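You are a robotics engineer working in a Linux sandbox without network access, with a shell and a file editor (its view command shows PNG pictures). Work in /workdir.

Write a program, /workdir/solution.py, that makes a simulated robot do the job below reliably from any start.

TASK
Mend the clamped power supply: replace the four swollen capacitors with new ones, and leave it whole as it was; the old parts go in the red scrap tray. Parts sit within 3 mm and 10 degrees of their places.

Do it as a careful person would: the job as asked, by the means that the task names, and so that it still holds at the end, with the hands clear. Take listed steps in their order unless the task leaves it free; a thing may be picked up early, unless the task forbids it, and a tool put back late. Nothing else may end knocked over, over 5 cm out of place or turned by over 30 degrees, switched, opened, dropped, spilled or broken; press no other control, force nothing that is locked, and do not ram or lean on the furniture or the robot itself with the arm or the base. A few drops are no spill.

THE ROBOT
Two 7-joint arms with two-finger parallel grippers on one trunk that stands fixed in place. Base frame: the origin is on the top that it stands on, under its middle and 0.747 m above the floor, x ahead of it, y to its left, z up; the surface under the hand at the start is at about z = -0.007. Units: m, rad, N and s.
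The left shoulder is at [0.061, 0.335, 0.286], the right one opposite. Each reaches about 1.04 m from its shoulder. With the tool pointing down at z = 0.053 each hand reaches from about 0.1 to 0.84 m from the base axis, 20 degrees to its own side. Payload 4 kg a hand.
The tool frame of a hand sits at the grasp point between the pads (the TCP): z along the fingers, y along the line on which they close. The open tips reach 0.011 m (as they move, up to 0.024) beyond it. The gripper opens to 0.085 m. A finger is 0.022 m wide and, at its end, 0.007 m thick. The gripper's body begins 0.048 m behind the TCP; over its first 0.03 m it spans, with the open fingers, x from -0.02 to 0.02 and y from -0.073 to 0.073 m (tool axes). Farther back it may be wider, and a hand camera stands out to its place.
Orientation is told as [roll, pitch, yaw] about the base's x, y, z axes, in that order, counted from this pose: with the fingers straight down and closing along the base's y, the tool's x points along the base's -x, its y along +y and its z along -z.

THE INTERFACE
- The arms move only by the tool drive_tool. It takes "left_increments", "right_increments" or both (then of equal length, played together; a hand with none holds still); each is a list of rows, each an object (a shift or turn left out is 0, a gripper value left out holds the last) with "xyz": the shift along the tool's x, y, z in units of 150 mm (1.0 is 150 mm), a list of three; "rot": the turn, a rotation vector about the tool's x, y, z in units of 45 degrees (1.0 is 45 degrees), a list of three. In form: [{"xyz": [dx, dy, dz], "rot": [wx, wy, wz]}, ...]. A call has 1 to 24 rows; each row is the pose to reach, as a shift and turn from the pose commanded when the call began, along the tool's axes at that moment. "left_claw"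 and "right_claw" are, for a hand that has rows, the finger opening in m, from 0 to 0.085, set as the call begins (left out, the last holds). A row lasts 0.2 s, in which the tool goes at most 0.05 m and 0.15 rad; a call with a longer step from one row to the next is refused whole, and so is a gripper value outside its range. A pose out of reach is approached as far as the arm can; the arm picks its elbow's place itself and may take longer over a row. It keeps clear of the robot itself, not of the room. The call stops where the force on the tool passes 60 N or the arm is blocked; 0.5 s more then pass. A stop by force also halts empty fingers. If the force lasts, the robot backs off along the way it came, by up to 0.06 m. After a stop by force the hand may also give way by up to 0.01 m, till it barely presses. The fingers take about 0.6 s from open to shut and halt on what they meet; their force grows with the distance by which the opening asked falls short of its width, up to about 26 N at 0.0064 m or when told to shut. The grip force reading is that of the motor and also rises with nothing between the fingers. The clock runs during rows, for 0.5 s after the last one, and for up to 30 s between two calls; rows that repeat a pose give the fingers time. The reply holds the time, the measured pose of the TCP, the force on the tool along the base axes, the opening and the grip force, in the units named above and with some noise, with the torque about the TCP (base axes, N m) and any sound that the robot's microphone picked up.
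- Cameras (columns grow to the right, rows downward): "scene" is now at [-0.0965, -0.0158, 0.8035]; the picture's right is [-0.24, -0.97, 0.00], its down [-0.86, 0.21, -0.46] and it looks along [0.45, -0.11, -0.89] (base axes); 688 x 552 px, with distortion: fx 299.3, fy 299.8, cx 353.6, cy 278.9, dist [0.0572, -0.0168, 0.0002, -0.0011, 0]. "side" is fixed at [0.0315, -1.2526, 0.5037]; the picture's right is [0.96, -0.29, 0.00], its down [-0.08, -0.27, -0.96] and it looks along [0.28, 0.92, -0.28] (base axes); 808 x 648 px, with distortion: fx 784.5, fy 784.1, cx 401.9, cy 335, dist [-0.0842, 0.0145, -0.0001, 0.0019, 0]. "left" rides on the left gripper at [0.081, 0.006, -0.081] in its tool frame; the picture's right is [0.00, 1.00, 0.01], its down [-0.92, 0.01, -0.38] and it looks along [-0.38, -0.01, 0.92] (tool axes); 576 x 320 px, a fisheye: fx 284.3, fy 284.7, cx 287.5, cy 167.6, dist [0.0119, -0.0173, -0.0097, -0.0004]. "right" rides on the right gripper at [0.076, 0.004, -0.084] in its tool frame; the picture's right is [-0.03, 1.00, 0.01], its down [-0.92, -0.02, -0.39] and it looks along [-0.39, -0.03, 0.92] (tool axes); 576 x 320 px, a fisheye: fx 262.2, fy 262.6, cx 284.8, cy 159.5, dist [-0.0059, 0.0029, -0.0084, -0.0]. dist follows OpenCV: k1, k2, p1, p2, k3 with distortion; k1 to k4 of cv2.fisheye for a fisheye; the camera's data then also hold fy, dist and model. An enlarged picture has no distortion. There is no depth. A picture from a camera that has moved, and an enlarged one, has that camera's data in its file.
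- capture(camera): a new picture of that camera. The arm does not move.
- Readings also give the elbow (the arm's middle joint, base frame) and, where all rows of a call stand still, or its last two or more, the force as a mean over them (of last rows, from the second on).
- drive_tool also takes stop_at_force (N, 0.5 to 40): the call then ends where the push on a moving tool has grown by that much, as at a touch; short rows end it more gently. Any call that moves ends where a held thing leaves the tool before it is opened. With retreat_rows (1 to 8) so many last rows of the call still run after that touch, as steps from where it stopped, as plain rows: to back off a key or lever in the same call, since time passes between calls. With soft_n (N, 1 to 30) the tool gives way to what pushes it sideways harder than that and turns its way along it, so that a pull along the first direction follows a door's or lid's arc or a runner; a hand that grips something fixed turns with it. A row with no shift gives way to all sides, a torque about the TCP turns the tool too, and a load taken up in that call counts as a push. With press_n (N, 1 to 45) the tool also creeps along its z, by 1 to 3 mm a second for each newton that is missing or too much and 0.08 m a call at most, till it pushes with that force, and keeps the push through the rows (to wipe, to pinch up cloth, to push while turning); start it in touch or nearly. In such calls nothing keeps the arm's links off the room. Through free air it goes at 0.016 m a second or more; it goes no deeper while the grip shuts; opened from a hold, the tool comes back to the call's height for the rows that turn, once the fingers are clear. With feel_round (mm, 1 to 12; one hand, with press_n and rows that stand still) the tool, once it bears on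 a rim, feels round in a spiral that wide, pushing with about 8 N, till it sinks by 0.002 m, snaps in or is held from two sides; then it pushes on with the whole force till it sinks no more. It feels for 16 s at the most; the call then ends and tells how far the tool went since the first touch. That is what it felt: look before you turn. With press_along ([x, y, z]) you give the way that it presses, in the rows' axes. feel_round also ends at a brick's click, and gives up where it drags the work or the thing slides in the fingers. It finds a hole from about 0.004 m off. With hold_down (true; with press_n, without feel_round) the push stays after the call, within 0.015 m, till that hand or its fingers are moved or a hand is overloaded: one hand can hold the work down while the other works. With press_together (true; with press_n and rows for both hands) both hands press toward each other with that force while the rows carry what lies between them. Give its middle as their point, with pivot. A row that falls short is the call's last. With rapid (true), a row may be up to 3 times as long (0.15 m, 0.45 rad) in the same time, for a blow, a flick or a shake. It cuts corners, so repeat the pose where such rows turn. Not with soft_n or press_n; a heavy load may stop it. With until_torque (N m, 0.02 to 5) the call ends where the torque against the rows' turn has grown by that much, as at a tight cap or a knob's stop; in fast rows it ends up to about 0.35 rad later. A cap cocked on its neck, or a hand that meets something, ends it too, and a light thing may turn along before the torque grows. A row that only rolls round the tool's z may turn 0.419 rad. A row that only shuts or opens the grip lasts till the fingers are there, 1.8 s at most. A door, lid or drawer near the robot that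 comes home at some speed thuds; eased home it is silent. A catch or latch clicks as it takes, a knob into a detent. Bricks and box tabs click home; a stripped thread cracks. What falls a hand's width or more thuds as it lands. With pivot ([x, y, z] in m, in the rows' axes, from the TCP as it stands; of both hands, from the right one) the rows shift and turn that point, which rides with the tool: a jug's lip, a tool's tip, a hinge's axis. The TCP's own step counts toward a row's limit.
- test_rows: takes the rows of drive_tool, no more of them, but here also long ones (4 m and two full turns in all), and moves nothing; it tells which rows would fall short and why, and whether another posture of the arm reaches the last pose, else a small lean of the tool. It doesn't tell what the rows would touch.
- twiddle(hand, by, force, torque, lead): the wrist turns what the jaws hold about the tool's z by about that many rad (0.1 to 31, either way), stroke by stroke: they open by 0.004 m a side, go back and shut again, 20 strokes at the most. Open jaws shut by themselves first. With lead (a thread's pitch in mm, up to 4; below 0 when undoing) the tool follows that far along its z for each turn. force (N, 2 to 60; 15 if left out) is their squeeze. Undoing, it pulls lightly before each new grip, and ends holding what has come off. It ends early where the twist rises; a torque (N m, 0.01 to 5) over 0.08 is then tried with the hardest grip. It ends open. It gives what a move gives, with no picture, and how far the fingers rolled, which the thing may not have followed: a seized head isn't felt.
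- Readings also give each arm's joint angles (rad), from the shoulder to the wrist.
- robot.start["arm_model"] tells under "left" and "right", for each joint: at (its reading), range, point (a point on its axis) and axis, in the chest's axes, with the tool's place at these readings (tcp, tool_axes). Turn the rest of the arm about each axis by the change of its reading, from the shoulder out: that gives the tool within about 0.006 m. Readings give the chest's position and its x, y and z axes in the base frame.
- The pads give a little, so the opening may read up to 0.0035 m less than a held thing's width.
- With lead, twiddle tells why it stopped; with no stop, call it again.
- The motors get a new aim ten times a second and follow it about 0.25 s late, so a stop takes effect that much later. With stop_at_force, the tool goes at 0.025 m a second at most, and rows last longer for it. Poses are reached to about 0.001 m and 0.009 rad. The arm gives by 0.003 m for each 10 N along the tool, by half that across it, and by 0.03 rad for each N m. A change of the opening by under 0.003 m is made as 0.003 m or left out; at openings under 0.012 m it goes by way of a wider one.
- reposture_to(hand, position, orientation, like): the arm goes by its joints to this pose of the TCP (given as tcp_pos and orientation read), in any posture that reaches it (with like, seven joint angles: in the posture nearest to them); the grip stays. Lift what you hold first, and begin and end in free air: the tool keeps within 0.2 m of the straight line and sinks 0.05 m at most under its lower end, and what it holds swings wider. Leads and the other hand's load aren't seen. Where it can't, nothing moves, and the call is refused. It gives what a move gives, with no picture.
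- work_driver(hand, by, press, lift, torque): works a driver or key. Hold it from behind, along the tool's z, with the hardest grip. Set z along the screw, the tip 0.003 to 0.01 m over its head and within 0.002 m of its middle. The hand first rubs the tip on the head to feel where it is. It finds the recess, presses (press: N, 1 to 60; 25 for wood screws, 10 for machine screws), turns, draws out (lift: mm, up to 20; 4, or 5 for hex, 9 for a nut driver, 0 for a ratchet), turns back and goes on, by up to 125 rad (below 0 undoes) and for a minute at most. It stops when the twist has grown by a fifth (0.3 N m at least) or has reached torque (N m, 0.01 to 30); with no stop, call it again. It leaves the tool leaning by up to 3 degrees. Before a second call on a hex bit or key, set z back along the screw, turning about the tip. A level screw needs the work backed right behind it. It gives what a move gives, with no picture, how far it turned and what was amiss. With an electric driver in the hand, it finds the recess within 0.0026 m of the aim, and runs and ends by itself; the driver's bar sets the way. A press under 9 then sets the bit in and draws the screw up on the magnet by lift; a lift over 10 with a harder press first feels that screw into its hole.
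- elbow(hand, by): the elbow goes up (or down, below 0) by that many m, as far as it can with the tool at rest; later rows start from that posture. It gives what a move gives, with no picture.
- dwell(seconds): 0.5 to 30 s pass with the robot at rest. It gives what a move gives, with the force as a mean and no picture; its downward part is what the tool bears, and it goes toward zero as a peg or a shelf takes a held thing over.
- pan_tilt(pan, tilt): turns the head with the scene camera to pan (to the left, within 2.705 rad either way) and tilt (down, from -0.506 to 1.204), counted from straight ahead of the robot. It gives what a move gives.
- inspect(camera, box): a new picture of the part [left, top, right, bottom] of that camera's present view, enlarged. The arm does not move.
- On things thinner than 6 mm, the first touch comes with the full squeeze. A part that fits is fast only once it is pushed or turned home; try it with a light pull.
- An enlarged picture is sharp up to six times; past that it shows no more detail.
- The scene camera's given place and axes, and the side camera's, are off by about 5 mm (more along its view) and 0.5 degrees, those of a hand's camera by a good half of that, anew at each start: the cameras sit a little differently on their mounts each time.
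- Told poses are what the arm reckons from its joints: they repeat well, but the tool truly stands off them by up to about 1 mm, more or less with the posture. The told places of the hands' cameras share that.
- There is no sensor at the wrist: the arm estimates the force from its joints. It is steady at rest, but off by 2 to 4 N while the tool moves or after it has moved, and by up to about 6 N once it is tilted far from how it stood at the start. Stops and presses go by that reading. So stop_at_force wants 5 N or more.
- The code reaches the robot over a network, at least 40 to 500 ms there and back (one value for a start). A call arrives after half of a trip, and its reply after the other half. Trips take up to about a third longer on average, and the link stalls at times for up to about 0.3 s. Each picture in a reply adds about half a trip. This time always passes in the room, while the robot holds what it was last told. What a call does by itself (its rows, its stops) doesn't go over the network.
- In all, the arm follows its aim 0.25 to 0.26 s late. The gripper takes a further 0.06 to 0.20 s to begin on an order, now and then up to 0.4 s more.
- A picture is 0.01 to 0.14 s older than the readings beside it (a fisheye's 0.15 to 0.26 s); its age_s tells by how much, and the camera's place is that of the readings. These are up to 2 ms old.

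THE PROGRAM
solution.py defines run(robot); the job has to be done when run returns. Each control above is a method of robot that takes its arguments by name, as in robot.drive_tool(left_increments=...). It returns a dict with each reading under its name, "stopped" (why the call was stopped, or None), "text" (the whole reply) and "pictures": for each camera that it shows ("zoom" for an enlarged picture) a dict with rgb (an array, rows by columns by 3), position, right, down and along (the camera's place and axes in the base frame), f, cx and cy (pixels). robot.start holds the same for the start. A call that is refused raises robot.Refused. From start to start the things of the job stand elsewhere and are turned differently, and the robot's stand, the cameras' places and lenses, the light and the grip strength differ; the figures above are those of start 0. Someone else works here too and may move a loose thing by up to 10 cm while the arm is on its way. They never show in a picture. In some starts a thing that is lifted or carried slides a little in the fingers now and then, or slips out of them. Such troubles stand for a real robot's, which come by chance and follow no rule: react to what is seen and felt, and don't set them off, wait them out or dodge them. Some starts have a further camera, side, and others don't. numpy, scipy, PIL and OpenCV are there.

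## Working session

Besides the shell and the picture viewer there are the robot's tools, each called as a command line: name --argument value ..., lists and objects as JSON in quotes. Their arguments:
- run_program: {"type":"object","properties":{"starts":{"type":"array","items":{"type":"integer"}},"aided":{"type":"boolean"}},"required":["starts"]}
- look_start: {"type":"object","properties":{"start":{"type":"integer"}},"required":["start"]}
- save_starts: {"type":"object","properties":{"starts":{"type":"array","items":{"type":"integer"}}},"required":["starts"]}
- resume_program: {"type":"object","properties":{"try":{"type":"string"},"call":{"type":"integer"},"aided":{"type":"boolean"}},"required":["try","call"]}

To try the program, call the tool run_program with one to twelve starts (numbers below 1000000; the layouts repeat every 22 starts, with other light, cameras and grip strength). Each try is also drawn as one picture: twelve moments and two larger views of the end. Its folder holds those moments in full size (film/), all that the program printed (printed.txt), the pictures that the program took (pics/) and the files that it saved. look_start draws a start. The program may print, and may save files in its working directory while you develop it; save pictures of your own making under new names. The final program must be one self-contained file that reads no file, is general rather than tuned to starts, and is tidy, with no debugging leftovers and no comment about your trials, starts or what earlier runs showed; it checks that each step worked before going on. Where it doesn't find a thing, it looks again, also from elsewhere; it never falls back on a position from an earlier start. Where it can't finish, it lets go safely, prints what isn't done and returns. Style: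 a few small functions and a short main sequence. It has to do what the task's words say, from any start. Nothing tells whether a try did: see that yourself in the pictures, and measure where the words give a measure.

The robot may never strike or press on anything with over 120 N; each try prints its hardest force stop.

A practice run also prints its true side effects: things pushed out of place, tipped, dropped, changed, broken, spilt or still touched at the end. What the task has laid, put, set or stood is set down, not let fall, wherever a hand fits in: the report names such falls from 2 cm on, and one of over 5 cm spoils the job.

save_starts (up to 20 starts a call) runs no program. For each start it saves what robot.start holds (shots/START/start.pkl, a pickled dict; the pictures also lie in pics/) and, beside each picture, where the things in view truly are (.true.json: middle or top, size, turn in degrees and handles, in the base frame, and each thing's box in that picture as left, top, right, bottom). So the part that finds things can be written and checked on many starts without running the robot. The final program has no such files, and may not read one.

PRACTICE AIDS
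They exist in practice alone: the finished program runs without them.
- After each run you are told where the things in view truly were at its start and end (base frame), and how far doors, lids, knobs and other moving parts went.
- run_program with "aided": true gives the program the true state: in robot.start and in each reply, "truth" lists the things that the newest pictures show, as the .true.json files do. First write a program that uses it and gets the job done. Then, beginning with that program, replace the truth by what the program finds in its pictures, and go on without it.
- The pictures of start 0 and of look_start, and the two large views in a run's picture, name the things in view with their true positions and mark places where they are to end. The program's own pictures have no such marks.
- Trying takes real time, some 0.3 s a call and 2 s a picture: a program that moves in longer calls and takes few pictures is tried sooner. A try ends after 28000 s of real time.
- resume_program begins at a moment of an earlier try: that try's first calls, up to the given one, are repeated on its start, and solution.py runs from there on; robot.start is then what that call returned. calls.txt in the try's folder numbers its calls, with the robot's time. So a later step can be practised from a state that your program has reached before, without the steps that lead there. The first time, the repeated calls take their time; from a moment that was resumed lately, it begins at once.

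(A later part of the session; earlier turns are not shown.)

View /workdir/v/scenes0.png

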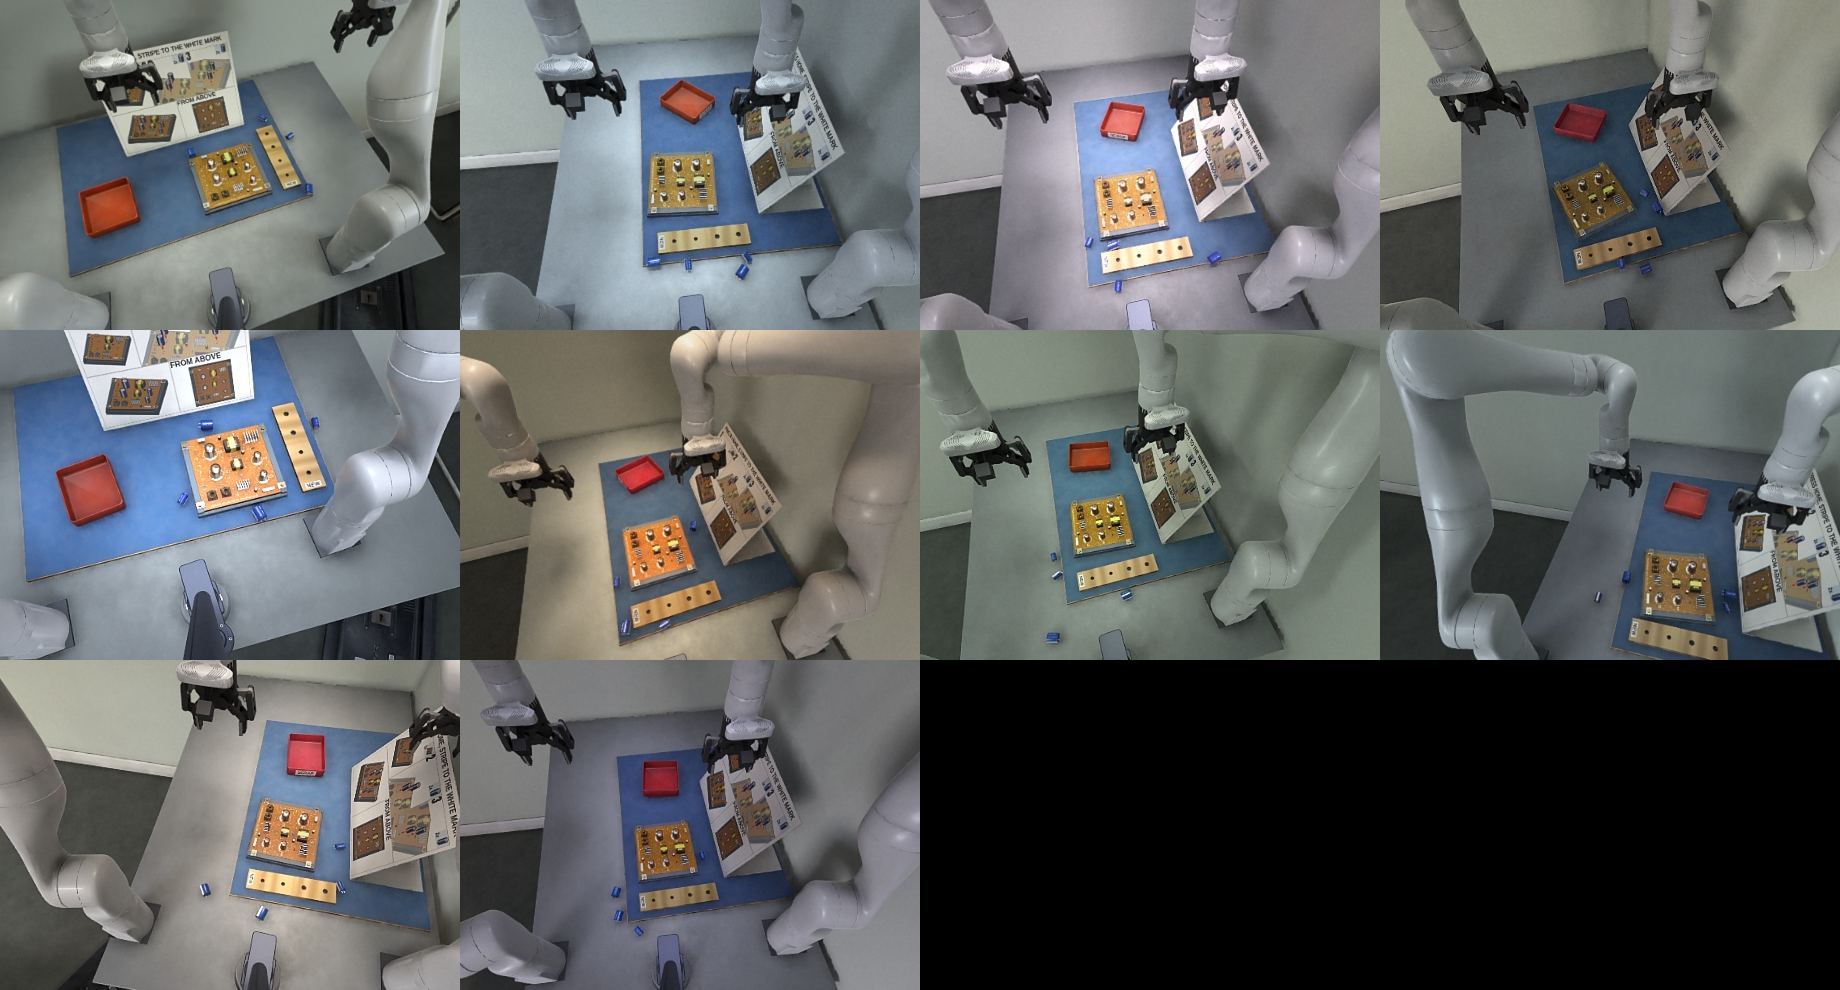

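View /workdir/v/scenes1.png

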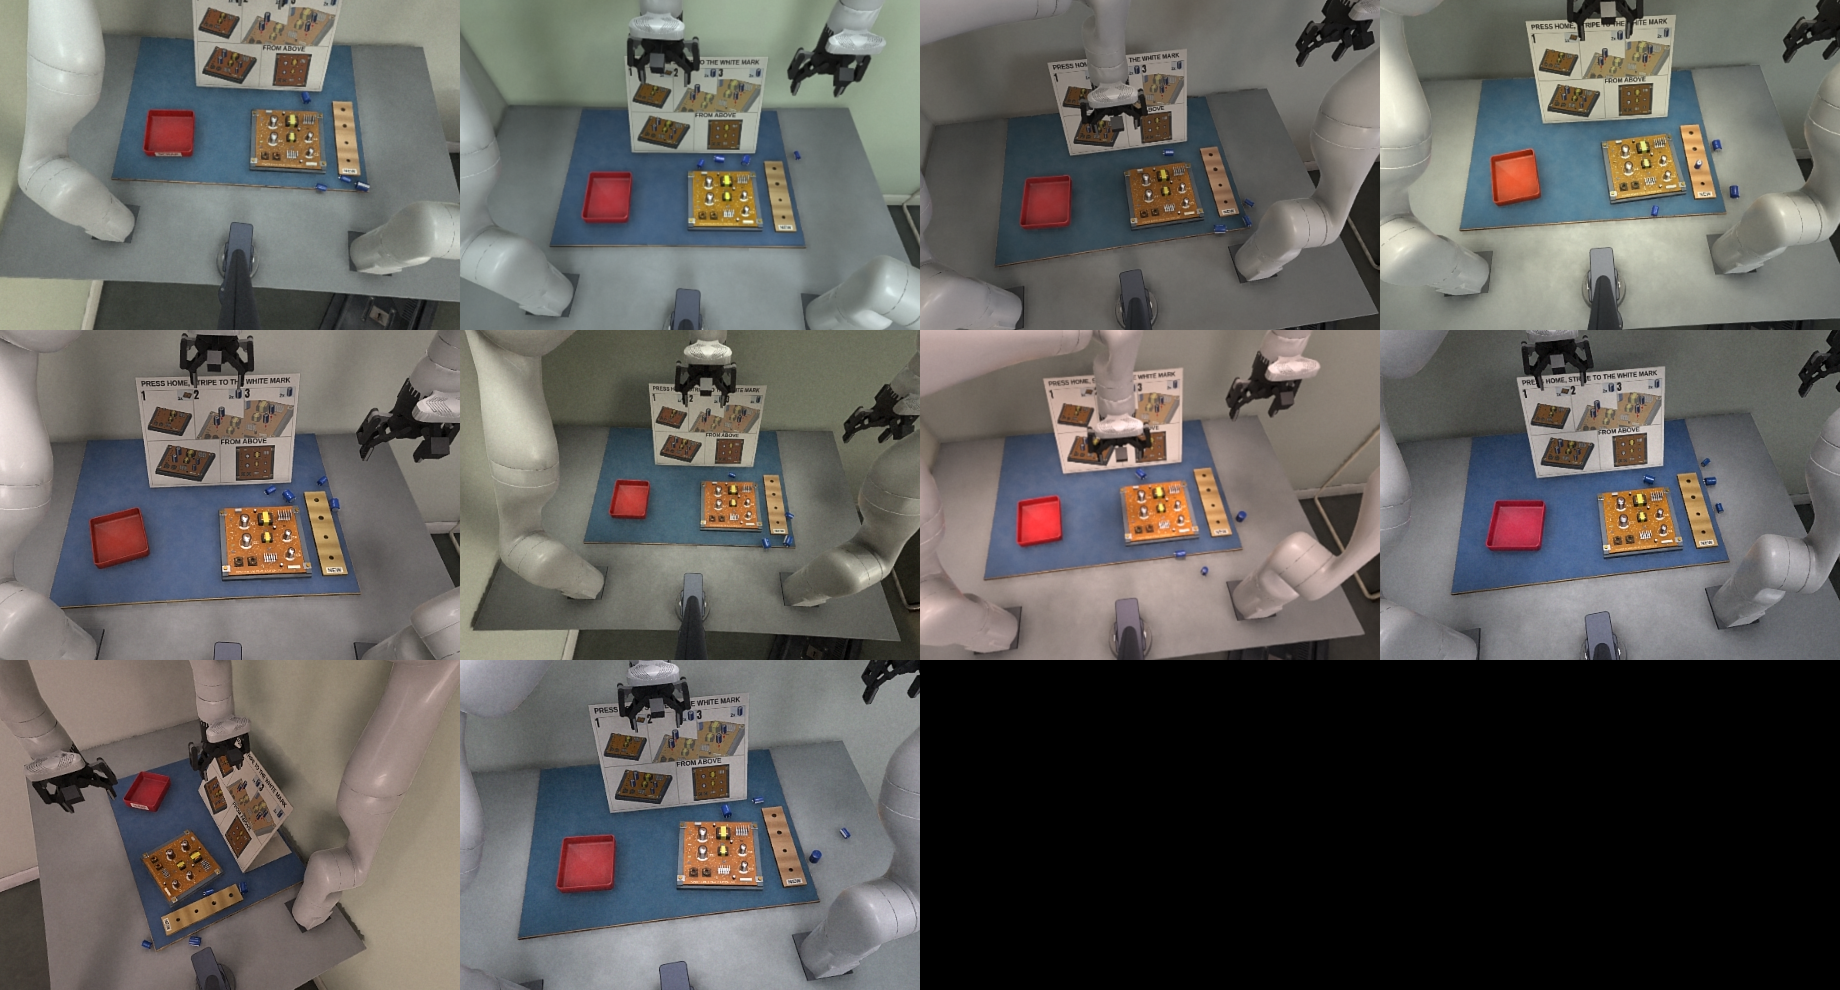

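```bash
cd /workdir; cat > tt.py <<'E'
import json,glob,pickle,sys
for i in map(int,sys.argv[1:]):
    seen={}
    for f in glob.glob(f'shots/{i}/pics/*.true.json'):
        for t in json.load(open(f))['things']:
            k=(t['name'],tuple(t.get('centre',t.get('top'))))
            seen[k]=t
    d=pickle.load(open(f'shots/{i}/start.pkl','rb'))
    print('==',i,d['left_tcp_pos'],d['right_tcp_pos'],d['head pan, tilt'],d['chest position'],d['arm_model']['left']['point'][0],d['arm_model']['right']['point'][0],d['pictures']['scene']['position'],[ (c,round(p['f'])) for c,p in d['pictures'].items()])
    for k,t in sorted(seen.items()):
        if 'top' in t: continue
        print('  ',t['name'][:14].ljust(14),t['centre'],t['size'],t['yaw'],t['tilt'],t['foot_top_z'],{a:b for a,b in t.items() if a not in('name','centre','size','yaw','tilt','foot_top_z','box')} or '')
E
python3 tt.py 0 1 2 3 4 5 6 7 8 9 13 18
```

```text
== 0 [0.447, 0.1079, 0.2807] [0.5243, -0.4698, 0.2688] [-0.244, 1.089] [-0.0001, -0.0001, 0.2859] [0.06, 0.33, -0.1283] [0.06, -0.33, -0.1283] [-0.0965 -0.0158  0.8035] [('scene', 299), ('right', 262), ('left', 284), ('side', 784)]
   blue job board [0.464, 0.058, 0.004] [0.695, 0.51, 0.022] -84.0 0 [-0.007, 0.015] 
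   capacitor leaf [0.62, 0.027, 0.127] [0.39, 0.179, 0.247] -84.0 0 [0.004, 0.25] 
   clamped power  [0.362, -0.083, 0.026] [0.208, 0.195, 0.044] -84.0 0 [0.004, 0.048] 
   new capacitor  [0.264, -0.302, 0.015] [0.023, 0.023, 0.035] 77.0 90 [0.004, 0.027] 
   new capacitor  [0.47, -0.31, 0.001] [0.017, 0.017, 0.032] -63.0 90 [-0.007, 0.009] 
   new capacitor  [0.476, 0.014, 0.015] [0.023, 0.023, 0.035] 108.0 90 [0.004, 0.027] 
   new capacitor  [0.558, -0.245, 0.012] [0.017, 0.017, 0.032] 155.0 90 [0.004, 0.021] 
   red scrap tray [0.34, 0.264, 0.022] [0.135, 0.139, 0.037] 99.0 0 [0.004, 0.041] 
   swollen capaci [0.32, -0.145, 0.039] [0.017, 0.017, 0.034] -84.0 0 [0.022, 0.056] 
   swollen capaci [0.347, -0.043, 0.041] [0.023, 0.023, 0.038] -84.0 0 [0.022, 0.061] 
   swollen capaci [0.368, -0.14, 0.039] [0.017, 0.017, 0.034] -84.0 0 [0.022, 0.056] 
   swollen capaci [0.4, -0.037, 0.041] [0.023, 0.023, 0.038] -84.0 0 [0.022, 0.061] 
== 1 [0.4289, 0.1657, 0.3203] [0.4135, -0.201, 0.2697] [-0.115, 1.009] [0.0001, 0.0, 0.2858] [0.06, 0.33, -0.1283] [0.06, -0.33, -0.1283] [-0.0894 -0.0081  0.809 ] [('scene', 312), ('right', 267), ('left', 277), ('side', 792)]
   blue job board [0.548, -0.148, 0.01] [0.726, 0.533, 0.023] -180.0 0 [-0.001, 0.022] 
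   capacitor leaf [0.499, -0.306, 0.139] [0.408, 0.187, 0.258] -180.0 0 [0.01, 0.268] 
   clamped power  [0.421, -0.006, 0.033] [0.217, 0.203, 0.046] 176.0 0 [0.01, 0.056] 
   new capacitor  [0.137, -0.134, 0.011] [0.024, 0.024, 0.037] 47.0 90 [-0.005, 0.027] 
   new capacitor  [0.171, 0.0, 0.012] [0.017, 0.017, 0.033] -180.0 56 [-0.005, 0.028] 
   new capacitor  [0.174, -0.157, 0.012] [0.017, 0.017, 0.033] -131.0 52 [-0.006, 0.03] 
   new capacitor  [0.187, 0.089, 0.022] [0.024, 0.024, 0.037] 176.0 90 [0.01, 0.034] 
   red scrap tray [0.754, -0.053, 0.028] [0.125, 0.159, 0.036] -44.0 0 [0.01, 0.047] 
   swollen capaci [0.361, -0.001, 0.047] [0.017, 0.017, 0.035] 176.0 0 [0.03, 0.065] 
   swollen capaci [0.365, 0.049, 0.047] [0.017, 0.017, 0.035] 176.0 0 [0.03, 0.065] 
   swollen capaci [0.462, -0.053, 0.049] [0.024, 0.024, 0.04] 176.0 0 [0.03, 0.069] 
   swollen capaci [0.466, 0.003, 0.049] [0.024, 0.024, 0.04] 176.0 0 [0.03, 0.069] 
== 2 [0.4254, 0.1751, 0.3641] [0.4074, -0.2131, 0.332] [-0.194, 1.018] [-0.0, -0.0, 0.2858] [0.06, 0.33, -0.1283] [0.06, -0.33, -0.1283] [-0.0909 -0.0136  0.8083] [('scene', 291), ('right', 254), ('left', 277), ('side', 792)]
   blue job board [0.53, -0.145, 0.011] [0.744, 0.546, 0.024] -180.0 0 [-0.001, 0.023] 
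   capacitor leaf [0.482, -0.307, 0.134] [0.389, 0.179, 0.246] -180.0 0 [0.011, 0.257] 
   clamped power  [0.391, -0.022, 0.035] [0.222, 0.208, 0.047] -180.0 0 [0.011, 0.059] 
   new capacitor  [0.147, 0.044, 0.016] [0.018, 0.018, 0.034] -143.0 120 [-0.004, 0.035] 
   new capacitor  [0.165, -0.224, 0.024] [0.025, 0.025, 0.038] 24.0 90 [0.011, 0.036] 
   new capacitor  [0.259, 0.042, 0.024] [0.025, 0.025, 0.038] 13.0 90 [0.011, 0.036] 
   new capacitor  [0.278, 0.114, 0.02] [0.018, 0.018, 0.034] -117.0 90 [0.011, 0.029] 
   swollen capaci [0.329, -0.022, 0.049] [0.018, 0.018, 0.036] -180.0 0 [0.031, 0.067] 
   swollen capaci [0.329, 0.03, 0.049] [0.018, 0.018, 0.036] -180.0 0 [0.031, 0.067] 
   swollen capaci [0.435, -0.009, 0.052] [0.025, 0.025, 0.041] -180.0 0 [0.031, 0.072] 
   swollen capaci [0.436, -0.067, 0.052] [0.025, 0.025, 0.041] -180.0 0 [0.031, 0.072] 
== 3 [0.4264, 0.1725, 0.3439] [0.4038, -0.22, 0.2976] [-0.213, 1.005] [0.0, -0.0, 0.2858] [0.06, 0.33, -0.1283] [0.06, -0.33, -0.1283] [-0.0904 -0.015   0.8092] [('scene', 296), ('right', 260), ('left', 280), ('side', 727)]
   blue job board [0.542, -0.109, 0.009] [0.717, 0.526, 0.023] -176.0 0 [-0.003, 0.02] 
   capacitor leaf [0.506, -0.268, 0.134] [0.397, 0.182, 0.251] -176.0 0 [0.009, 0.26] 
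   clamped power  [0.405, 0.011, 0.031] [0.214, 0.201, 0.045] -163.0 0 [0.009, 0.054] 
   new capacitor  [0.158, -0.099, 0.009] [0.024, 0.024, 0.036] -169.0 90 [-0.005, 0.023] 
   new capacitor  [0.178, -0.033, 0.017] [0.017, 0.017, 0.032] 93.0 89 [0.007, 0.027] 
   new capacitor  [0.327, -0.177, 0.021] [0.024, 0.024, 0.036] 101.0 90 [0.007, 0.035] 
   new capacitor  [0.389, -0.153, 0.017] [0.017, 0.017, 0.032] 129.0 90 [0.007, 0.028] 
   swollen capaci [0.334, 0.042, 0.045] [0.017, 0.017, 0.035] -163.0 0 [0.028, 0.062] 
   swollen capaci [0.348, -0.006, 0.045] [0.017, 0.017, 0.035] -163.0 0 [0.028, 0.062] 
   swollen capaci [0.443, 0.035, 0.047] [0.024, 0.024, 0.039] -163.0 0 [0.028, 0.067] 
   swollen capaci [0.459, -0.018, 0.047] [0.024, 0.024, 0.039] -163.0 0 [0.028, 0.067] 
== 4 [0.4604, 0.0077, 0.3605] [0.4124, -0.5303, 0.2717] [-0.335, 1.196] [-0.0, 0.0, 0.2859] [0.06, 0.33, -0.1283] [0.06, -0.33, -0.1283] [-0.1056 -0.019   0.797 ] [('scene', 356), ('right', 276), ('left', 265), ('side', 712)]
   blue job board [0.422, -0.034, 0.006] [0.742, 0.544, 0.024] -94.0 0 [-0.006, 0.017] 
   capacitor leaf [0.58, -0.096, 0.133] [0.405, 0.186, 0.256] -94.0 0 [0.006, 0.261] 
   clamped power  [0.288, -0.163, 0.029] [0.222, 0.208, 0.047] -94.0 0 [0.006, 0.053] 
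   new capacitor  [0.152, -0.184, 0.018] [0.025, 0.025, 0.038] 175.0 90 [0.006, 0.03] 
   new capacitor  [0.253, -0.027, 0.015] [0.018, 0.018, 0.034] 43.0 90 [0.006, 0.023] 
   new capacitor  [0.353, -0.418, 0.002] [0.018, 0.018, 0.034] -104.0 90 [-0.01, 0.015] 
   new capacitor  [0.431, -0.139, 0.018] [0.025, 0.025, 0.038] -22.0 90 [0.006, 0.03] 
   red scrap tray [0.341, 0.174, 0.024] [0.123, 0.144, 0.036] 95.0 0 [0.006, 0.042] 
   swollen capaci [0.233, -0.221, 0.043] [0.018, 0.018, 0.036] -94.0 0 [0.025, 0.061] 
   swollen capaci [0.28, -0.118, 0.046] [0.025, 0.025, 0.041] -94.0 0 [0.025, 0.066] 
   swollen capaci [0.284, -0.224, 0.043] [0.018, 0.018, 0.036] -94.0 0 [0.025, 0.061] 
   swollen capaci [0.337, -0.122, 0.046] [0.025, 0.025, 0.041] -94.0 0 [0.025, 0.066] 
== 5 [0.4876, 0.2409, 0.2579] [0.435, -0.1499, 0.2919] [-0.244, 0.867] [0.0, -0.0001, 0.2857] [0.06, 0.33, -0.1283] [0.06, -0.33, -0.1283] [-0.0828 -0.0192  0.8196] [('scene', 273), ('right', 283), ('left', 252), ('side', 761)]
   blue job board [0.546, -0.118, 0.004] [0.749, 0.549, 0.024] -177.0 0 [-0.008, 0.016] 
   capacitor leaf [0.505, -0.283, 0.13] [0.4, 0.183, 0.253] -177.0 0 [0.004, 0.256] 
   clamped power  [0.408, -0.005, 0.027] [0.224, 0.21, 0.048] -177.0 0 [0.004, 0.051] 
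   new capacitor  [0.176, 0.01, 0.013] [0.018, 0.018, 0.034] 28.0 90 [0.004, 0.022] 
   new capacitor  [0.197, 0.116, 0.016] [0.025, 0.025, 0.038] -120.0 90 [0.004, 0.029] 
   new capacitor  [0.331, 0.132, 0.013] [0.018, 0.018, 0.034] -101.0 90 [0.004, 0.022] 
   new capacitor  [0.467, -0.142, 0.016] [0.025, 0.025, 0.038] -136.0 90 [0.004, 0.029] 
   red scrap tray [0.774, 0.009, 0.022] [0.135, 0.158, 0.036] -157.0 0 [0.004, 0.039] 
   swollen capaci [0.343, 0.044, 0.042] [0.018, 0.018, 0.036] -177.0 0 [0.024, 0.06] 
   swollen capaci [0.346, -0.008, 0.042] [0.018, 0.018, 0.036] -177.0 0 [0.024, 0.06] 
   swollen capaci [0.452, 0.01, 0.044] [0.025, 0.025, 0.041] -177.0 0 [0.024, 0.065] 
   swollen capaci [0.455, -0.048, 0.044] [0.025, 0.025, 0.041] -177.0 0 [0.024, 0.065] 
== 6 [0.4386, 0.1381, 0.3037] [0.4037, -0.2197, 0.3011] [-0.312, 0.984] [-0.0, 0.0002, 0.2858] [0.06, 0.33, -0.1283] [0.06, -0.33, -0.1283] [-0.0909 -0.0223  0.8107] [('scene', 280), ('right', 264), ('left', 275), ('side', 734)]
   blue job board [0.539, -0.174, 0.007] [0.694, 0.509, 0.022] 177.0 0 [-0.005, 0.018] 
   capacitor leaf [0.485, -0.323, 0.13] [0.39, 0.179, 0.246] 177.0 0 [0.007, 0.253] 
   clamped power  [0.427, -0.056, 0.029] [0.207, 0.194, 0.044] 174.0 0 [0.007, 0.051] 
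   new capacitor  [0.13, 0.142, 0.007] [0.023, 0.023, 0.035] -20.0 90 [-0.006, 0.02] 
   new capacitor  [0.176, -0.071, 0.007] [0.023, 0.023, 0.035] 97.0 90 [-0.005, 0.019] 
   new capacitor  [0.301, 0.108, 0.004] [0.017, 0.017, 0.031] 24.0 90 [-0.006, 0.014] 
   new capacitor  [0.365, 0.111, 0.004] [0.017, 0.017, 0.031] 6.0 90 [-0.005, 0.012] 
   swollen capaci [0.37, -0.049, 0.042] [0.017, 0.017, 0.034] 174.0 0 [0.025, 0.059] 
   swollen capaci [0.375, -0.001, 0.042] [0.017, 0.017, 0.034] 174.0 0 [0.025, 0.059] 
   swollen capaci [0.463, -0.103, 0.044] [0.023, 0.023, 0.038] 174.0 0 [0.025, 0.063] 
   swollen capaci [0.469, -0.049, 0.044] [0.023, 0.023, 0.038] 174.0 0 [0.025, 0.063] 
== 7 [0.4979, 0.2183, 0.2469] [0.4352, -0.1489, 0.293] [0.304, 0.822] [-0.0001, 0.0, 0.2858] [0.06, 0.33, -0.1283] [0.06, -0.33, -0.1283] [-0.0818  0.0246  0.8233] [('scene', 291), ('right', 283), ('left', 280), ('side', 727)]
   blue job board [0.556, -0.109, 0.002] [0.738, 0.541, 0.024] -175.0 0 [-0.01, 0.014] 
   capacitor leaf [0.521, -0.274, 0.133] [0.414, 0.19, 0.262] -175.0 0 [0.002, 0.264] 
   clamped power  [0.391, -0.006, 0.026] [0.221, 0.207, 0.047] -169.0 0 [0.002, 0.049] 
   new capacitor  [0.289, 0.209, -0.001] [0.018, 0.018, 0.033] 94.0 90 [-0.01, 0.008] 
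   new capacitor  [0.364, 0.144, 0.015] [0.025, 0.025, 0.037] -86.0 90 [0.002, 0.027] 
   new capacitor  [0.365, -0.154, 0.011] [0.018, 0.018, 0.033] -62.0 90 [0.002, 0.02] 
   new capacitor  [0.405, -0.155, 0.015] [0.025, 0.025, 0.037] 10.0 90 [0.002, 0.027] 
   red scrap tray [0.75, 0.017, 0.019] [0.14, 0.143, 0.033] -5.0 0 [0.002, 0.035] 
   swollen capaci [0.321, 0.032, 0.04] [0.018, 0.018, 0.036] -169.0 0 [0.022, 0.058] 
   swollen capaci [0.331, -0.018, 0.04] [0.018, 0.018, 0.036] -169.0 0 [0.022, 0.058] 
   swollen capaci [0.432, 0.014, 0.042] [0.025, 0.025, 0.041] -169.0 0 [0.022, 0.062] 
   swollen capaci [0.443, -0.042, 0.042] [0.025, 0.025, 0.041] -169.0 0 [0.022, 0.062] 
== 8 [0.4267, 0.1712, 0.3464] [0.5301, -0.3077, 0.2669] [0.206, 1.058] [-0.0001, 0.0002, 0.2861] [0.06, 0.33, -0.1283] [0.06, -0.33, -0.1283] [-0.0937  0.0139  0.8056] [('scene', 307), ('right', 278), ('left', 274), ('side', 759)]
   blue job board [0.531, -0.136, 0.008] [0.698, 0.512, 0.022] -179.0 0 [-0.003, 0.02] 
   capacitor leaf [0.488, -0.289, 0.136] [0.405, 0.186, 0.256] -179.0 0 [0.008, 0.264] 
   clamped power  [0.39, -0.013, 0.031] [0.208, 0.195, 0.044] 178.0 0 [0.008, 0.053] 
   new capacitor  [0.14, 0.016, 0.009] [0.023, 0.023, 0.035] -108.0 90 [-0.007, 0.025] 
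   new capacitor  [0.172, 0.174, 0.009] [0.023, 0.023, 0.035] -58.0 90 [-0.007, 0.025] 
   new capacitor  [0.253, -0.18, 0.017] [0.017, 0.017, 0.032] -63.0 90 [0.007, 0.026] 
   new capacitor  [0.378, -0.168, 0.017] [0.017, 0.017, 0.032] 21.0 90 [0.008, 0.025] 
   red scrap tray [0.705, -0.035, 0.026] [0.121, 0.161, 0.036] -84.0 0 [0.008, 0.045] 
   swollen capaci [0.333, -0.011, 0.044] [0.017, 0.017, 0.034] 178.0 0 [0.027, 0.061] 
   swollen capaci [0.334, 0.037, 0.044] [0.017, 0.017, 0.034] 178.0 0 [0.027, 0.061] 
   swollen capaci [0.431, -0.057, 0.046] [0.023, 0.023, 0.038] 178.0 0 [0.027, 0.065] 
   swollen capaci [0.432, -0.003, 0.046] [0.023, 0.023, 0.038] 178.0 0 [0.027, 0.065] 
== 9 [0.4809, 0.2527, 0.3218] [0.4177, -0.1918, 0.3153] [-0.108, 1.058] [-0.0, -0.0001, 0.286] [0.06, 0.33, -0.1283] [0.06, -0.33, -0.1283] [-0.0927 -0.0074  0.8056] [('scene', 272), ('right', 267), ('left', 264), ('side', 765)]
   blue job board [0.508, -0.123, 0.01] [0.702, 0.515, 0.022] -177.0 0 [-0.001, 0.021] 
   capacitor leaf [0.469, -0.278, 0.142] [0.417, 0.191, 0.263] -177.0 0 [0.01, 0.273] 
   clamped power  [0.371, -0.013, 0.033] [0.21, 0.196, 0.045] -177.0 0 [0.01, 0.055] 
   new capacitor  [0.118, 0.085, 0.007] [0.017, 0.017, 0.032] -142.0 90 [-0.001, 0.016] 
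   new capacitor  [0.168, 0.14, 0.011] [0.023, 0.023, 0.036] -17.0 90 [-0.001, 0.022] 
   new capacitor  [0.239, 0.15, 0.011] [0.023, 0.023, 0.036] 72.0 90 [-0.006, 0.027] 
   new capacitor  [0.342, -0.136, 0.019] [0.017, 0.017, 0.032] 155.0 90 [0.01, 0.027] 
   red scrap tray [0.687, -0.022, 0.029] [0.135, 0.153, 0.037] 86.0 0 [0.01, 0.047] 
   swollen capaci [0.311, 0.033, 0.046] [0.017, 0.017, 0.034] -177.0 0 [0.029, 0.063] 
   swollen capaci [0.313, -0.016, 0.046] [0.017, 0.017, 0.034] -177.0 0 [0.029, 0.063] 
   swollen capaci [0.413, 0.001, 0.048] [0.023, 0.023, 0.039] -177.0 0 [0.029, 0.067] 
   swollen capaci [0.416, -0.053, 0.048] [0.023, 0.023, 0.039] -177.0 0 [0.029, 0.067] 
== 13 [0.4581, -0.0387, 0.3639] [0.4555, -0.5143, 0.2672] [-0.072, 1.103] [-0.0, -0.0, 0.2858] [0.06, 0.33, -0.1283] [0.06, -0.33, -0.1283] [-0.0957 -0.0046  0.8026] [('scene', 305), ('right', 264), ('left', 268), ('side', 800)]
   blue job board [0.435, 0.009, 0.009] [0.721, 0.529, 0.023] -90.0 0 [-0.003, 0.02] 
   capacitor leaf [0.592, -0.04, 0.134] [0.396, 0.181, 0.25] -90.0 0 [0.009, 0.259] 
   clamped power  [0.321, -0.133, 0.032] [0.215, 0.202, 0.046] -86.0 0 [0.009, 0.055] 
   new capacitor  [0.181, -0.151, 0.017] [0.017, 0.017, 0.033] 71.0 90 [0.009, 0.026] 
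   new capacitor  [0.225, -0.383, 0.009] [0.024, 0.024, 0.037] -101.0 90 [-0.007, 0.026] 
   new capacitor  [0.308, -0.291, 0.033] [0.017, 0.017, 0.033] 65.0 0 [0.016, 0.049] 
   new capacitor  [0.385, -0.37, 0.009] [0.024, 0.024, 0.037] 179.0 90 [-0.003, 0.021] 
   swollen capaci [0.276, -0.196, 0.045] [0.017, 0.017, 0.035] -86.0 0 [0.028, 0.063] 
   swollen capaci [0.307, -0.091, 0.048] [0.024, 0.024, 0.04] -86.0 0 [0.028, 0.068] 
   swollen capaci [0.326, -0.192, 0.045] [0.017, 0.017, 0.035] -86.0 0 [0.028, 0.063] 
   swollen capaci [0.362, -0.087, 0.048] [0.024, 0.024, 0.04] -86.0 0 [0.028, 0.068] 
== 18 [0.45, 0.0934, 0.3187] [0.4041, -0.2198, 0.3284] [-0.454, 1.019] [0.0, -0.0001, 0.2856] [0.06, 0.33, -0.1283] [0.06, -0.33, -0.1283] [-0.0968 -0.0308  0.8083] [('scene', 269), ('right', 285), ('left', 279), ('side', 802)]
   blue job board [0.508, -0.146, 0.01] [0.715, 0.524, 0.023] 180.0 0 [-0.001, 0.022] 
   capacitor leaf [0.46, -0.302, 0.138] [0.406, 0.186, 0.256] 180.0 0 [0.01, 0.266] 
   clamped power  [0.369, -0.039, 0.033] [0.213, 0.2, 0.045] -170.0 0 [0.01, 0.056] 
   new capacitor  [0.125, 0.005, 0.011] [0.024, 0.024, 0.036] 57.0 90 [-0.001, 0.023] 
   new capacitor  [0.183, 0.134, 0.007] [0.017, 0.017, 0.032] -46.0 90 [-0.002, 0.016] 
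   new capacitor  [0.205, -0.186, 0.022] [0.024, 0.024, 0.036] -106.0 90 [0.008, 0.036] 
   new capacitor  [0.245, -0.081, 0.019] [0.017, 0.017, 0.032] -6.0 90 [0.008, 0.029] 
   red scrap tray [0.729, -0.033, 0.029] [0.123, 0.157, 0.038] -130.0 0 [0.01, 0.048] 
   swollen capaci [0.302, -0.001, 0.046] [0.017, 0.017, 0.035] -170.0 0 [0.029, 0.064] 
   swollen capaci [0.311, -0.05, 0.046] [0.017, 0.017, 0.035] -170.0 0 [0.029, 0.064] 
   swollen capaci [0.409, -0.02, 0.049] [0.024, 0.024, 0.039] -170.0 0 [0.029, 0.068] 
   swollen capaci [0.419, -0.074, 0.049] [0.024, 0.024, 0.039] -170.0 0 [0.029, 0.068] 
```

save_starts --starts '[20,21,22,23,24,25,26,27,28,29,30,31,32,33,34,35,36,37,38,39]'

```text
shots/20: start.pkl, pics/000_scene.true.json, pics/000_right.true.json, pics/000_left.true.json, pics/000_side.true.json
start 21: the simulator could not run this start; take another
shots/22: start.pkl, pics/000_scene.true.json, pics/000_right.true.json, pics/000_left.true.json, pics/000_side.true.json
shots/23: start.pkl, pics/000_scene.true.json, pics/000_right.true.json, pics/000_left.true.json, pics/000_side.true.json
shots/24: start.pkl, pics/000_scene.true.json, pics/000_right.true.json, pics/000_left.true.json, pics/000_side.true.json
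shots/25: start.pkl, pics/000_scene.true.json, pics/000_right.true.json, pics/000_left.true.json, pics/000_side.true.json
shots/26: start.pkl, pics/000_scene.true.json, pics/000_right.true.json, pics/000_left.true.json, pics/000_side.true.json
shots/27: start.pkl, pics/000_scene.true.json, pics/000_right.true.json, pics/000_left.true.json, pics/000_side.true.json
shots/28: start.pkl, pics/000_scene.true.json, pics/000_right.true.json, pics/000_left.true.json, pics/000_side.true.json
shots/29: start.pkl, pics/000_scene.true.json, pics/000_right.true.json, pics/000_left.true.json, pics/000_side.true.json
shots/30: start.pkl, pics/000_scene.true.json, pics/000_right.true.json, pics/000_left.true.json, pics/000_side.true.json
shots/31: start.pkl, pics/000_scene.true.json, pics/000_right.true.json, pics/000_left.true.json, pics/000_side.true.json
shots/32: start.pkl, pics/000_scene.true.json, pics/000_right.true.json, pics/000_left.true.json, pics/000_side.true.json
shots/33: start.pkl, pics/000_scene.true.json, pics/000_right.true.json, pics/000_left.true.json, pics/000_side.true.json
shots/34: start.pkl, pics/000_scene.true.json, pics/000_right.true.json, pics/000_left.true.json, pics/000_side.true.json
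shots/35: start.pkl, pics/000_scene.true.json, pics/000_right.true.json, pics/000_left.true.json, pics/000_side.true.json
shots/36: start.pkl, pics/000_scene.true.json, pics/000_right.true.json, pics/000_left.true.json, pics/000_side.true.json
shots/37: start.pkl, pics/000_scene.true.json, pics/000_right.true.json, pics/000_left.true.json, pics/000_side.true.json
shots/38: start.pkl, pics/000_scene.true.json, pics/000_right.true.json, pics/000_left.true.json, pics/000_side.true.json
shots/39: start.pkl, pics/000_scene.true.json, pics/000_right.true.json, pics/000_left.true.json, pics/000_side.true.json
```

```bash
cd /workdir; cat > lib0.py <<'E'
import numpy as np, cv2, pickle
from scipy.spatial.transform import Rotation as Rot
R0=np.diag([-1.,1,-1])
class Arm:
    def __init__(s,robot,name):
        s.r=robot; s.n=name; s.last=robot.start
    @property
    def p(s): return np.array(s.last[s.n+'_tcp_pos'])
    @property
    def R(s): return Rot.from_euler('xyz',s.last[s.n+'_orientation']).as_matrix()@R0
    def rows(s,p,R,step=0.04,turn=0.13,hold=0):
        d=s.R.T@(np.array(p)-s.p); w=Rot.from_matrix(s.R.T@R).as_rotvec()
        n=int(max(1,np.ceil(np.linalg.norm(d)/step),np.ceil(np.linalg.norm(w)/turn)))
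        return [{'xyz':list(d*min(1,k/n)/.15),'rot':list(w*min(1,k/n)/(np.pi/4))} for k in range(1,n+1+hold)]
    def go(s,p,R=None,claw=None,step=0.04,hold=0,**kw):
        R=s.R if R is None else R
        while True:
            rows=s.rows(p,R,step,hold=hold)
            a={s.n+'_increments':rows[:24]}
            if claw is not None: a[s.n+'_claw']=claw
            s.last=s.r.drive_tool(**a,**kw)
            if len(rows)<=24 or s.last['stopped']: return s.last
def down(yaw=0,pitch=0,roll=0):
    return Rot.from_euler('xyz',[roll,pitch,yaw],degrees=True).as_matrix()@R0
def proj(c,P):
    d=np.atleast_2d(P)-c['position']
    X=np.stack([d@c['right'],d@c['down'],d@c['along']],1)
    K=np.array([[c['f'],0,c['cx']],[0,c.get('fy',c['f']),c['cy']],[0,0,1]])
    if c.get('model')=='fisheye':
        return cv2.fisheye.projectPoints(X[None],np.zeros(3),np.zeros(3),K,np.array(c['dist']))[0][0]
    return cv2.projectPoints(X,np.zeros(3),np.zeros(3),K,np.array(c.get('dist',np.zeros(5)),float))[0][:,0]
def zoom(robot,name,c,P,half):
    u,v=proj(c,np.array(P))[0]
    h,w=c['rgb'].shape[:2]
    box=[max(0,int(u-half)),max(0,int(v-half)),min(w,int(u+half)),min(h,int(v+half))]
    return robot.inspect(camera=name,box=box)
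E
cat lib0.py > solution.py; cat >> solution.py <<'E'
def run(robot):
    L=Arm(robot,'left'); R=Arm(robot,'right')
    print(robot.start['truth'])
    r=L.go([0.40,0.0,0.27],down(6,-30))
    print(r['text'], r.keys(), r['pictures'].keys())
    c=robot.capture(camera='left'); print(c['text'],c.keys())
    z=robot.inspect(camera='left',box=[100,0,480,320]); print(z['text'],{k:(v if k!='rgb' else v.shape) for k,v in z['pictures']['zoom'].items()})
    z=robot.inspect(camera='left',box=[150,100,310,300])
    z=robot.inspect(camera='left',box=[290,100,450,300])
    r=L.go([0.35,-0.085,0.15],down(6,0))
    c=robot.capture(camera='left')['pictures']['left']
    zoom(robot,'left',c,[0.362,-0.083,0.03],150)
    z=zoom(robot,'left',c,[0.40,-0.037,0.04],40);print(z['text'],{k:(v if k!='rgb' else v.shape) for k,v in z['pictures']['zoom'].items()})
    r=L.go([0.45,0.014,0.09],down(6,0))
    c=robot.capture(camera='left')['pictures']['left']
    zoom(robot,'left',c,[0.476,0.014,0.015],50)
    r=R.go([0.46,-0.31,0.07],down(0,0))
    c=robot.capture(camera='right')['pictures']['right']
    zoom(robot,'right',c,[0.47,-0.31,0.001],50)
    zoom(robot,'right',c,[0.44,-0.23,0.01],70)
    r=R.go([0.46,-0.5,0.27],down(0,0))
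    r=L.go([0.35,0.0,0.27],down(0,0))
    r=L.go([0.35,0.4,0.27],down(0,0))
    c=robot.capture(camera='scene')['pictures']['scene']
    z=zoom(robot,'scene',c,[0.62,0.027,0.127],80)
    z=zoom(robot,'scene',c,[0.362,-0.083,0.03],50);print(z['text'],{k:(v if k!='rgb' else v.shape) for k,v in z['pictures']['zoom'].items()})
    z=zoom(robot,'scene',c,[0.40,-0.2,0.03],80)
E
```

```text
(no output)
```

run_program --starts '[0]' --aided true

```text
start 0: the program ran to its end; ended at 22 s after 23 calls; force stops 0; side effects: none; picture: runs/003_start0/film.png
truly, at the start (base frame, m): new capacitor middle [0.476, 0.014, 0.015], turned 108.0 degrees; new capacitor middle [0.264, -0.302, 0.015], turned 77.0 degrees; new capacitor middle [0.47, -0.31, 0.001], turned -63.0 degrees; new capacitor middle [0.558, -0.245, 0.012], turned 155.0 degrees; swollen capacitor middle [0.347, -0.043, 0.041], turned -84.0 degrees; swollen capacitor middle [0.4, -0.037, 0.041], turned -84.0 degrees; swollen capacitor middle [0.32, -0.145, 0.039], turned -84.0 degrees; swollen capacitor middle [0.368, -0.14, 0.039], turned -84.0 degrees; red scrap tray top [0.34, 0.264, 0.008], turned 99.0 degrees; capacitor leaflet middle [0.62, 0.027, 0.127], turned -84.0 degrees; blue job board middle [0.464, 0.058, 0.004], turned -84.0 degrees; red scrap tray middle [0.34, 0.264, 0.022], turned 99.0 degrees; clamped power supply middle [0.362, -0.083, 0.026], turned -84.0 degrees
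truly, at the end (base frame, m): new capacitor middle [0.476, 0.014, 0.015], turned 108.0 degrees; new capacitor middle [0.264, -0.302, 0.015], turned 77.0 degrees; new capacitor middle [0.47, -0.31, 0.001], turned -63.0 degrees; new capacitor middle [0.558, -0.245, 0.012], turned 155.0 degrees; swollen capacitor middle [0.347, -0.043, 0.041], turned -84.0 degrees; swollen capacitor middle [0.4, -0.037, 0.041], turned -84.0 degrees; swollen capacitor middle [0.32, -0.145, 0.039], turned -84.0 degrees; swollen capacitor middle [0.368, -0.14, 0.039], turned -84.0 degrees; red scrap tray top [0.34, 0.264, 0.008], turned 99.0 degrees; red scrap tray middle [0.34, 0.264, 0.022], turned 99.0 degrees
ize': [0.135, 0.139, 0.037], 'yaw': 99.0, 'tilt': 0, 'foot_top_z': [0.004, 0.041]}, {'name': 'clamped power supply', 'centre': [0.362, -0.083, 0.026], 'size': [0.208, 0.195, 0.044], 'yaw': -84.0, 'tilt': 0, 'foot_top_z': [0.004, 0.048]}]
time: 1.6
left_tcp_pos: [0.4001, -0.0004, 0.2695]
left_orientation: [0.0, -0.52, 0.105]
left_wrist_force: [1.5, -1.9, 0.0]
left_moment: [0.05, 0.29, 0.23]
left_grip_width: 0.0851
left_grip_force: 0.0
left_joint angles: [0.833, 0.305, -0.311, 1.78, 0.707, 1.002, 1.545]
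left_elbow: [0.1478, 0.2421, 0.6882]
right_tcp_pos: [0.5243, -0.4698, 0.2687]
right_orientation: [0.0, 0.002, -0.002]
right_wrist_force: [0.1, -0.1, 0.0]
right_moment: [0.02, 0.02, 0.01]
right_grip_width: 0.0851
right_grip_force: 0.0
right_joint angles: [0.225, 0.541, 0.866, 1.421, -0.41, 1.368, -2.492]
right_elbow: [0.2769, -0.288, 0.644]
left joints allow a turn about the tool's z of: [1.571, -5.76]
chest position: [-0.0001, -0.0001, 0.2859]
chest axes: [[1.0, 0.0, 0.0], [0.0, 1.0, 0.0], [0.0, 0.0, 1.0]]
head pan, tilt: [-0.244, 1.089] dict_keys(['stopped', 'text', 'time', 'left_tcp_pos', 'left_orientation', 'left_wrist_force', 'left_moment', 'left_grip_width', 'left_grip_force', 'left_joint angles', 'left_elbow', 'right_tcp_pos', 'right_orientation', 'right_wrist_force', 'right_moment', 'right_grip_width', 'right_grip_force', 'right_joint angles', 'right_elbow', "left joints allow a turn about the tool's z of", 'chest position', 'chest axes', 'head pan, tilt', 'truth', 'pictures']) dict_keys([])
taken dict_keys(['stopped', 'text', 'taken', 'truth', 'pictures'])
1.08 times; it has an f, cx and cy of its own {'position': array([ 0.2893, -0.0049,  0.3001]), 'right': array([-0.0979,  0.9951, -0.0149]), 'down': array([0.6066, 0.0716, 0.7917]), 'along': array([ 0.7889,  0.0684, -0.6107]), 'f': 306.5, 'cx': 282.0, 'cy': 303.4, 'age_s': 0.255, 'rgb': (576, 576, 3)}
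6.57 times; it has an f, cx and cy of its own {'position': array([ 0.269 , -0.0871,  0.2319]), 'right': array([-0.1071,  0.9942, -0.0162]), 'down': array([0.9165, 0.1049, 0.3862]), 'along': array([ 0.3855,  0.0264, -0.9223]), 'f': 1867.0, 'cx': -39.8, 'cy': -141.2, 'age_s': 0.236, 'rgb': (576, 576, 3)}
5.50 times; it has an f, cx and cy of its own {'position': array([-0.0965, -0.0158,  0.8035]), 'right': array([-0.2422, -0.9702,  0.    ]), 'down': array([-0.8598,  0.2147, -0.4634]), 'along': array([ 0.4496, -0.1123, -0.8862]), 'f': 1646.1, 'cx': 429.0, 'cy': 366.3, 'age_s': 0.027, 'rgb': (548, 688, 3)}
```

```bash
cd /workdir; ls runs/003_start0 runs/003_start0/*/; cat runs/003_start0/calls.txt | cut -c1-200; cat > mont.py <<'E'
import sys,cv2,numpy as np
out=sys.argv[1]; cols=int(sys.argv[2]); size=int(sys.argv[3]); fs=sys.argv[4:]
ims=[]
for f in fs:
    im=cv2.imread(f); s=size/max(im.shape[:2]); im=cv2.resize(im,None,fx=s,fy=s,interpolation=cv2.INTER_AREA if s<1 else cv2.INTER_CUBIC)
    cv2.putText(im,f.split('/')[-1][:-4] if len(set(x.split('/')[1] for x in fs))==1 else f.split('/')[1]+' '+f.split('/')[-1][:-4],(4,14),0,.45,(0,255,255),1)
    ims.append(im)
H=max(i.shape[0] for i in ims); W=max(i.shape[1] for i in ims)
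ims=[cv2.copyMakeBorder(i,0,H-i.shape[0],0,W-i.shape[1],0) for i in ims]
while len(ims)%cols: ims.append(ims[0]*0)
cv2.imwrite(out,np.vstack([np.hstack(ims[i:i+cols]) for i in range(0,len(ims),cols)]))
E
python3 mont.py v/a.png 3 600 $(ls runs/003_start0/pics/*zoom.png | head -6);python3 mont.py v/b.png 3 640 $(ls runs/003_start0/pics/*zoom.png | tail -5)
```

```text
runs/003_start0:
calls.txt
film
film.png
pics
printed.txt
solution.py

runs/003_start0/film/:
00_0s.png
01_0s.png
02_5s.png
03_5s.png
04_10s.png
05_10s.png
06_16s.png
07_16s.png
08_21s.png
09_21s.png
10_22s.png
11_22s.png

runs/003_start0/pics/:
000_left.json
000_left.png
000_right.json
000_right.png
000_scene.json
000_scene.png
000_side.json
000_side.png
002_left.json
002_left.png
003_zoom.json
003_zoom.png
004_zoom.json
004_zoom.png
005_zoom.json
005_zoom.png
007_left.json
007_left.png
008_zoom.json
008_zoom.png
010_zoom.json
010_zoom.png
012_left.json
012_left.png
013_zoom.json
013_zoom.png
015_right.json
015_right.png
016_zoom.json
016_zoom.png
018_zoom.json
018_zoom.png
023_scene.json
023_scene.png
024_zoom.json
024_zoom.png
025_zoom.json
025_zoom.png
026_zoom.json
026_zoom.png
1 1.6 s drive_tool
2 1.9 s capture
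3 2.2 s inspect
4 2.4 s inspect
5 2.7 s inspect
6 4.5 s drive_tool
7 4.7 s capture
8 5.0 s inspect
9 5.3 s inspect
10 6.9 s drive_tool
11 7.1 s capture
12 7.3 s inspect
13 9.5 s drive_tool
14 9.7 s capture
15 10.2 s inspect
16 10.4 s inspect
17 13.4 s drive_tool
18 16.1 s drive_tool
19 20.9 s drive_tool
20 21.1 s capture
21 21.4 s inspect
22 21.7 s inspect
23 22.0 s inspect
```

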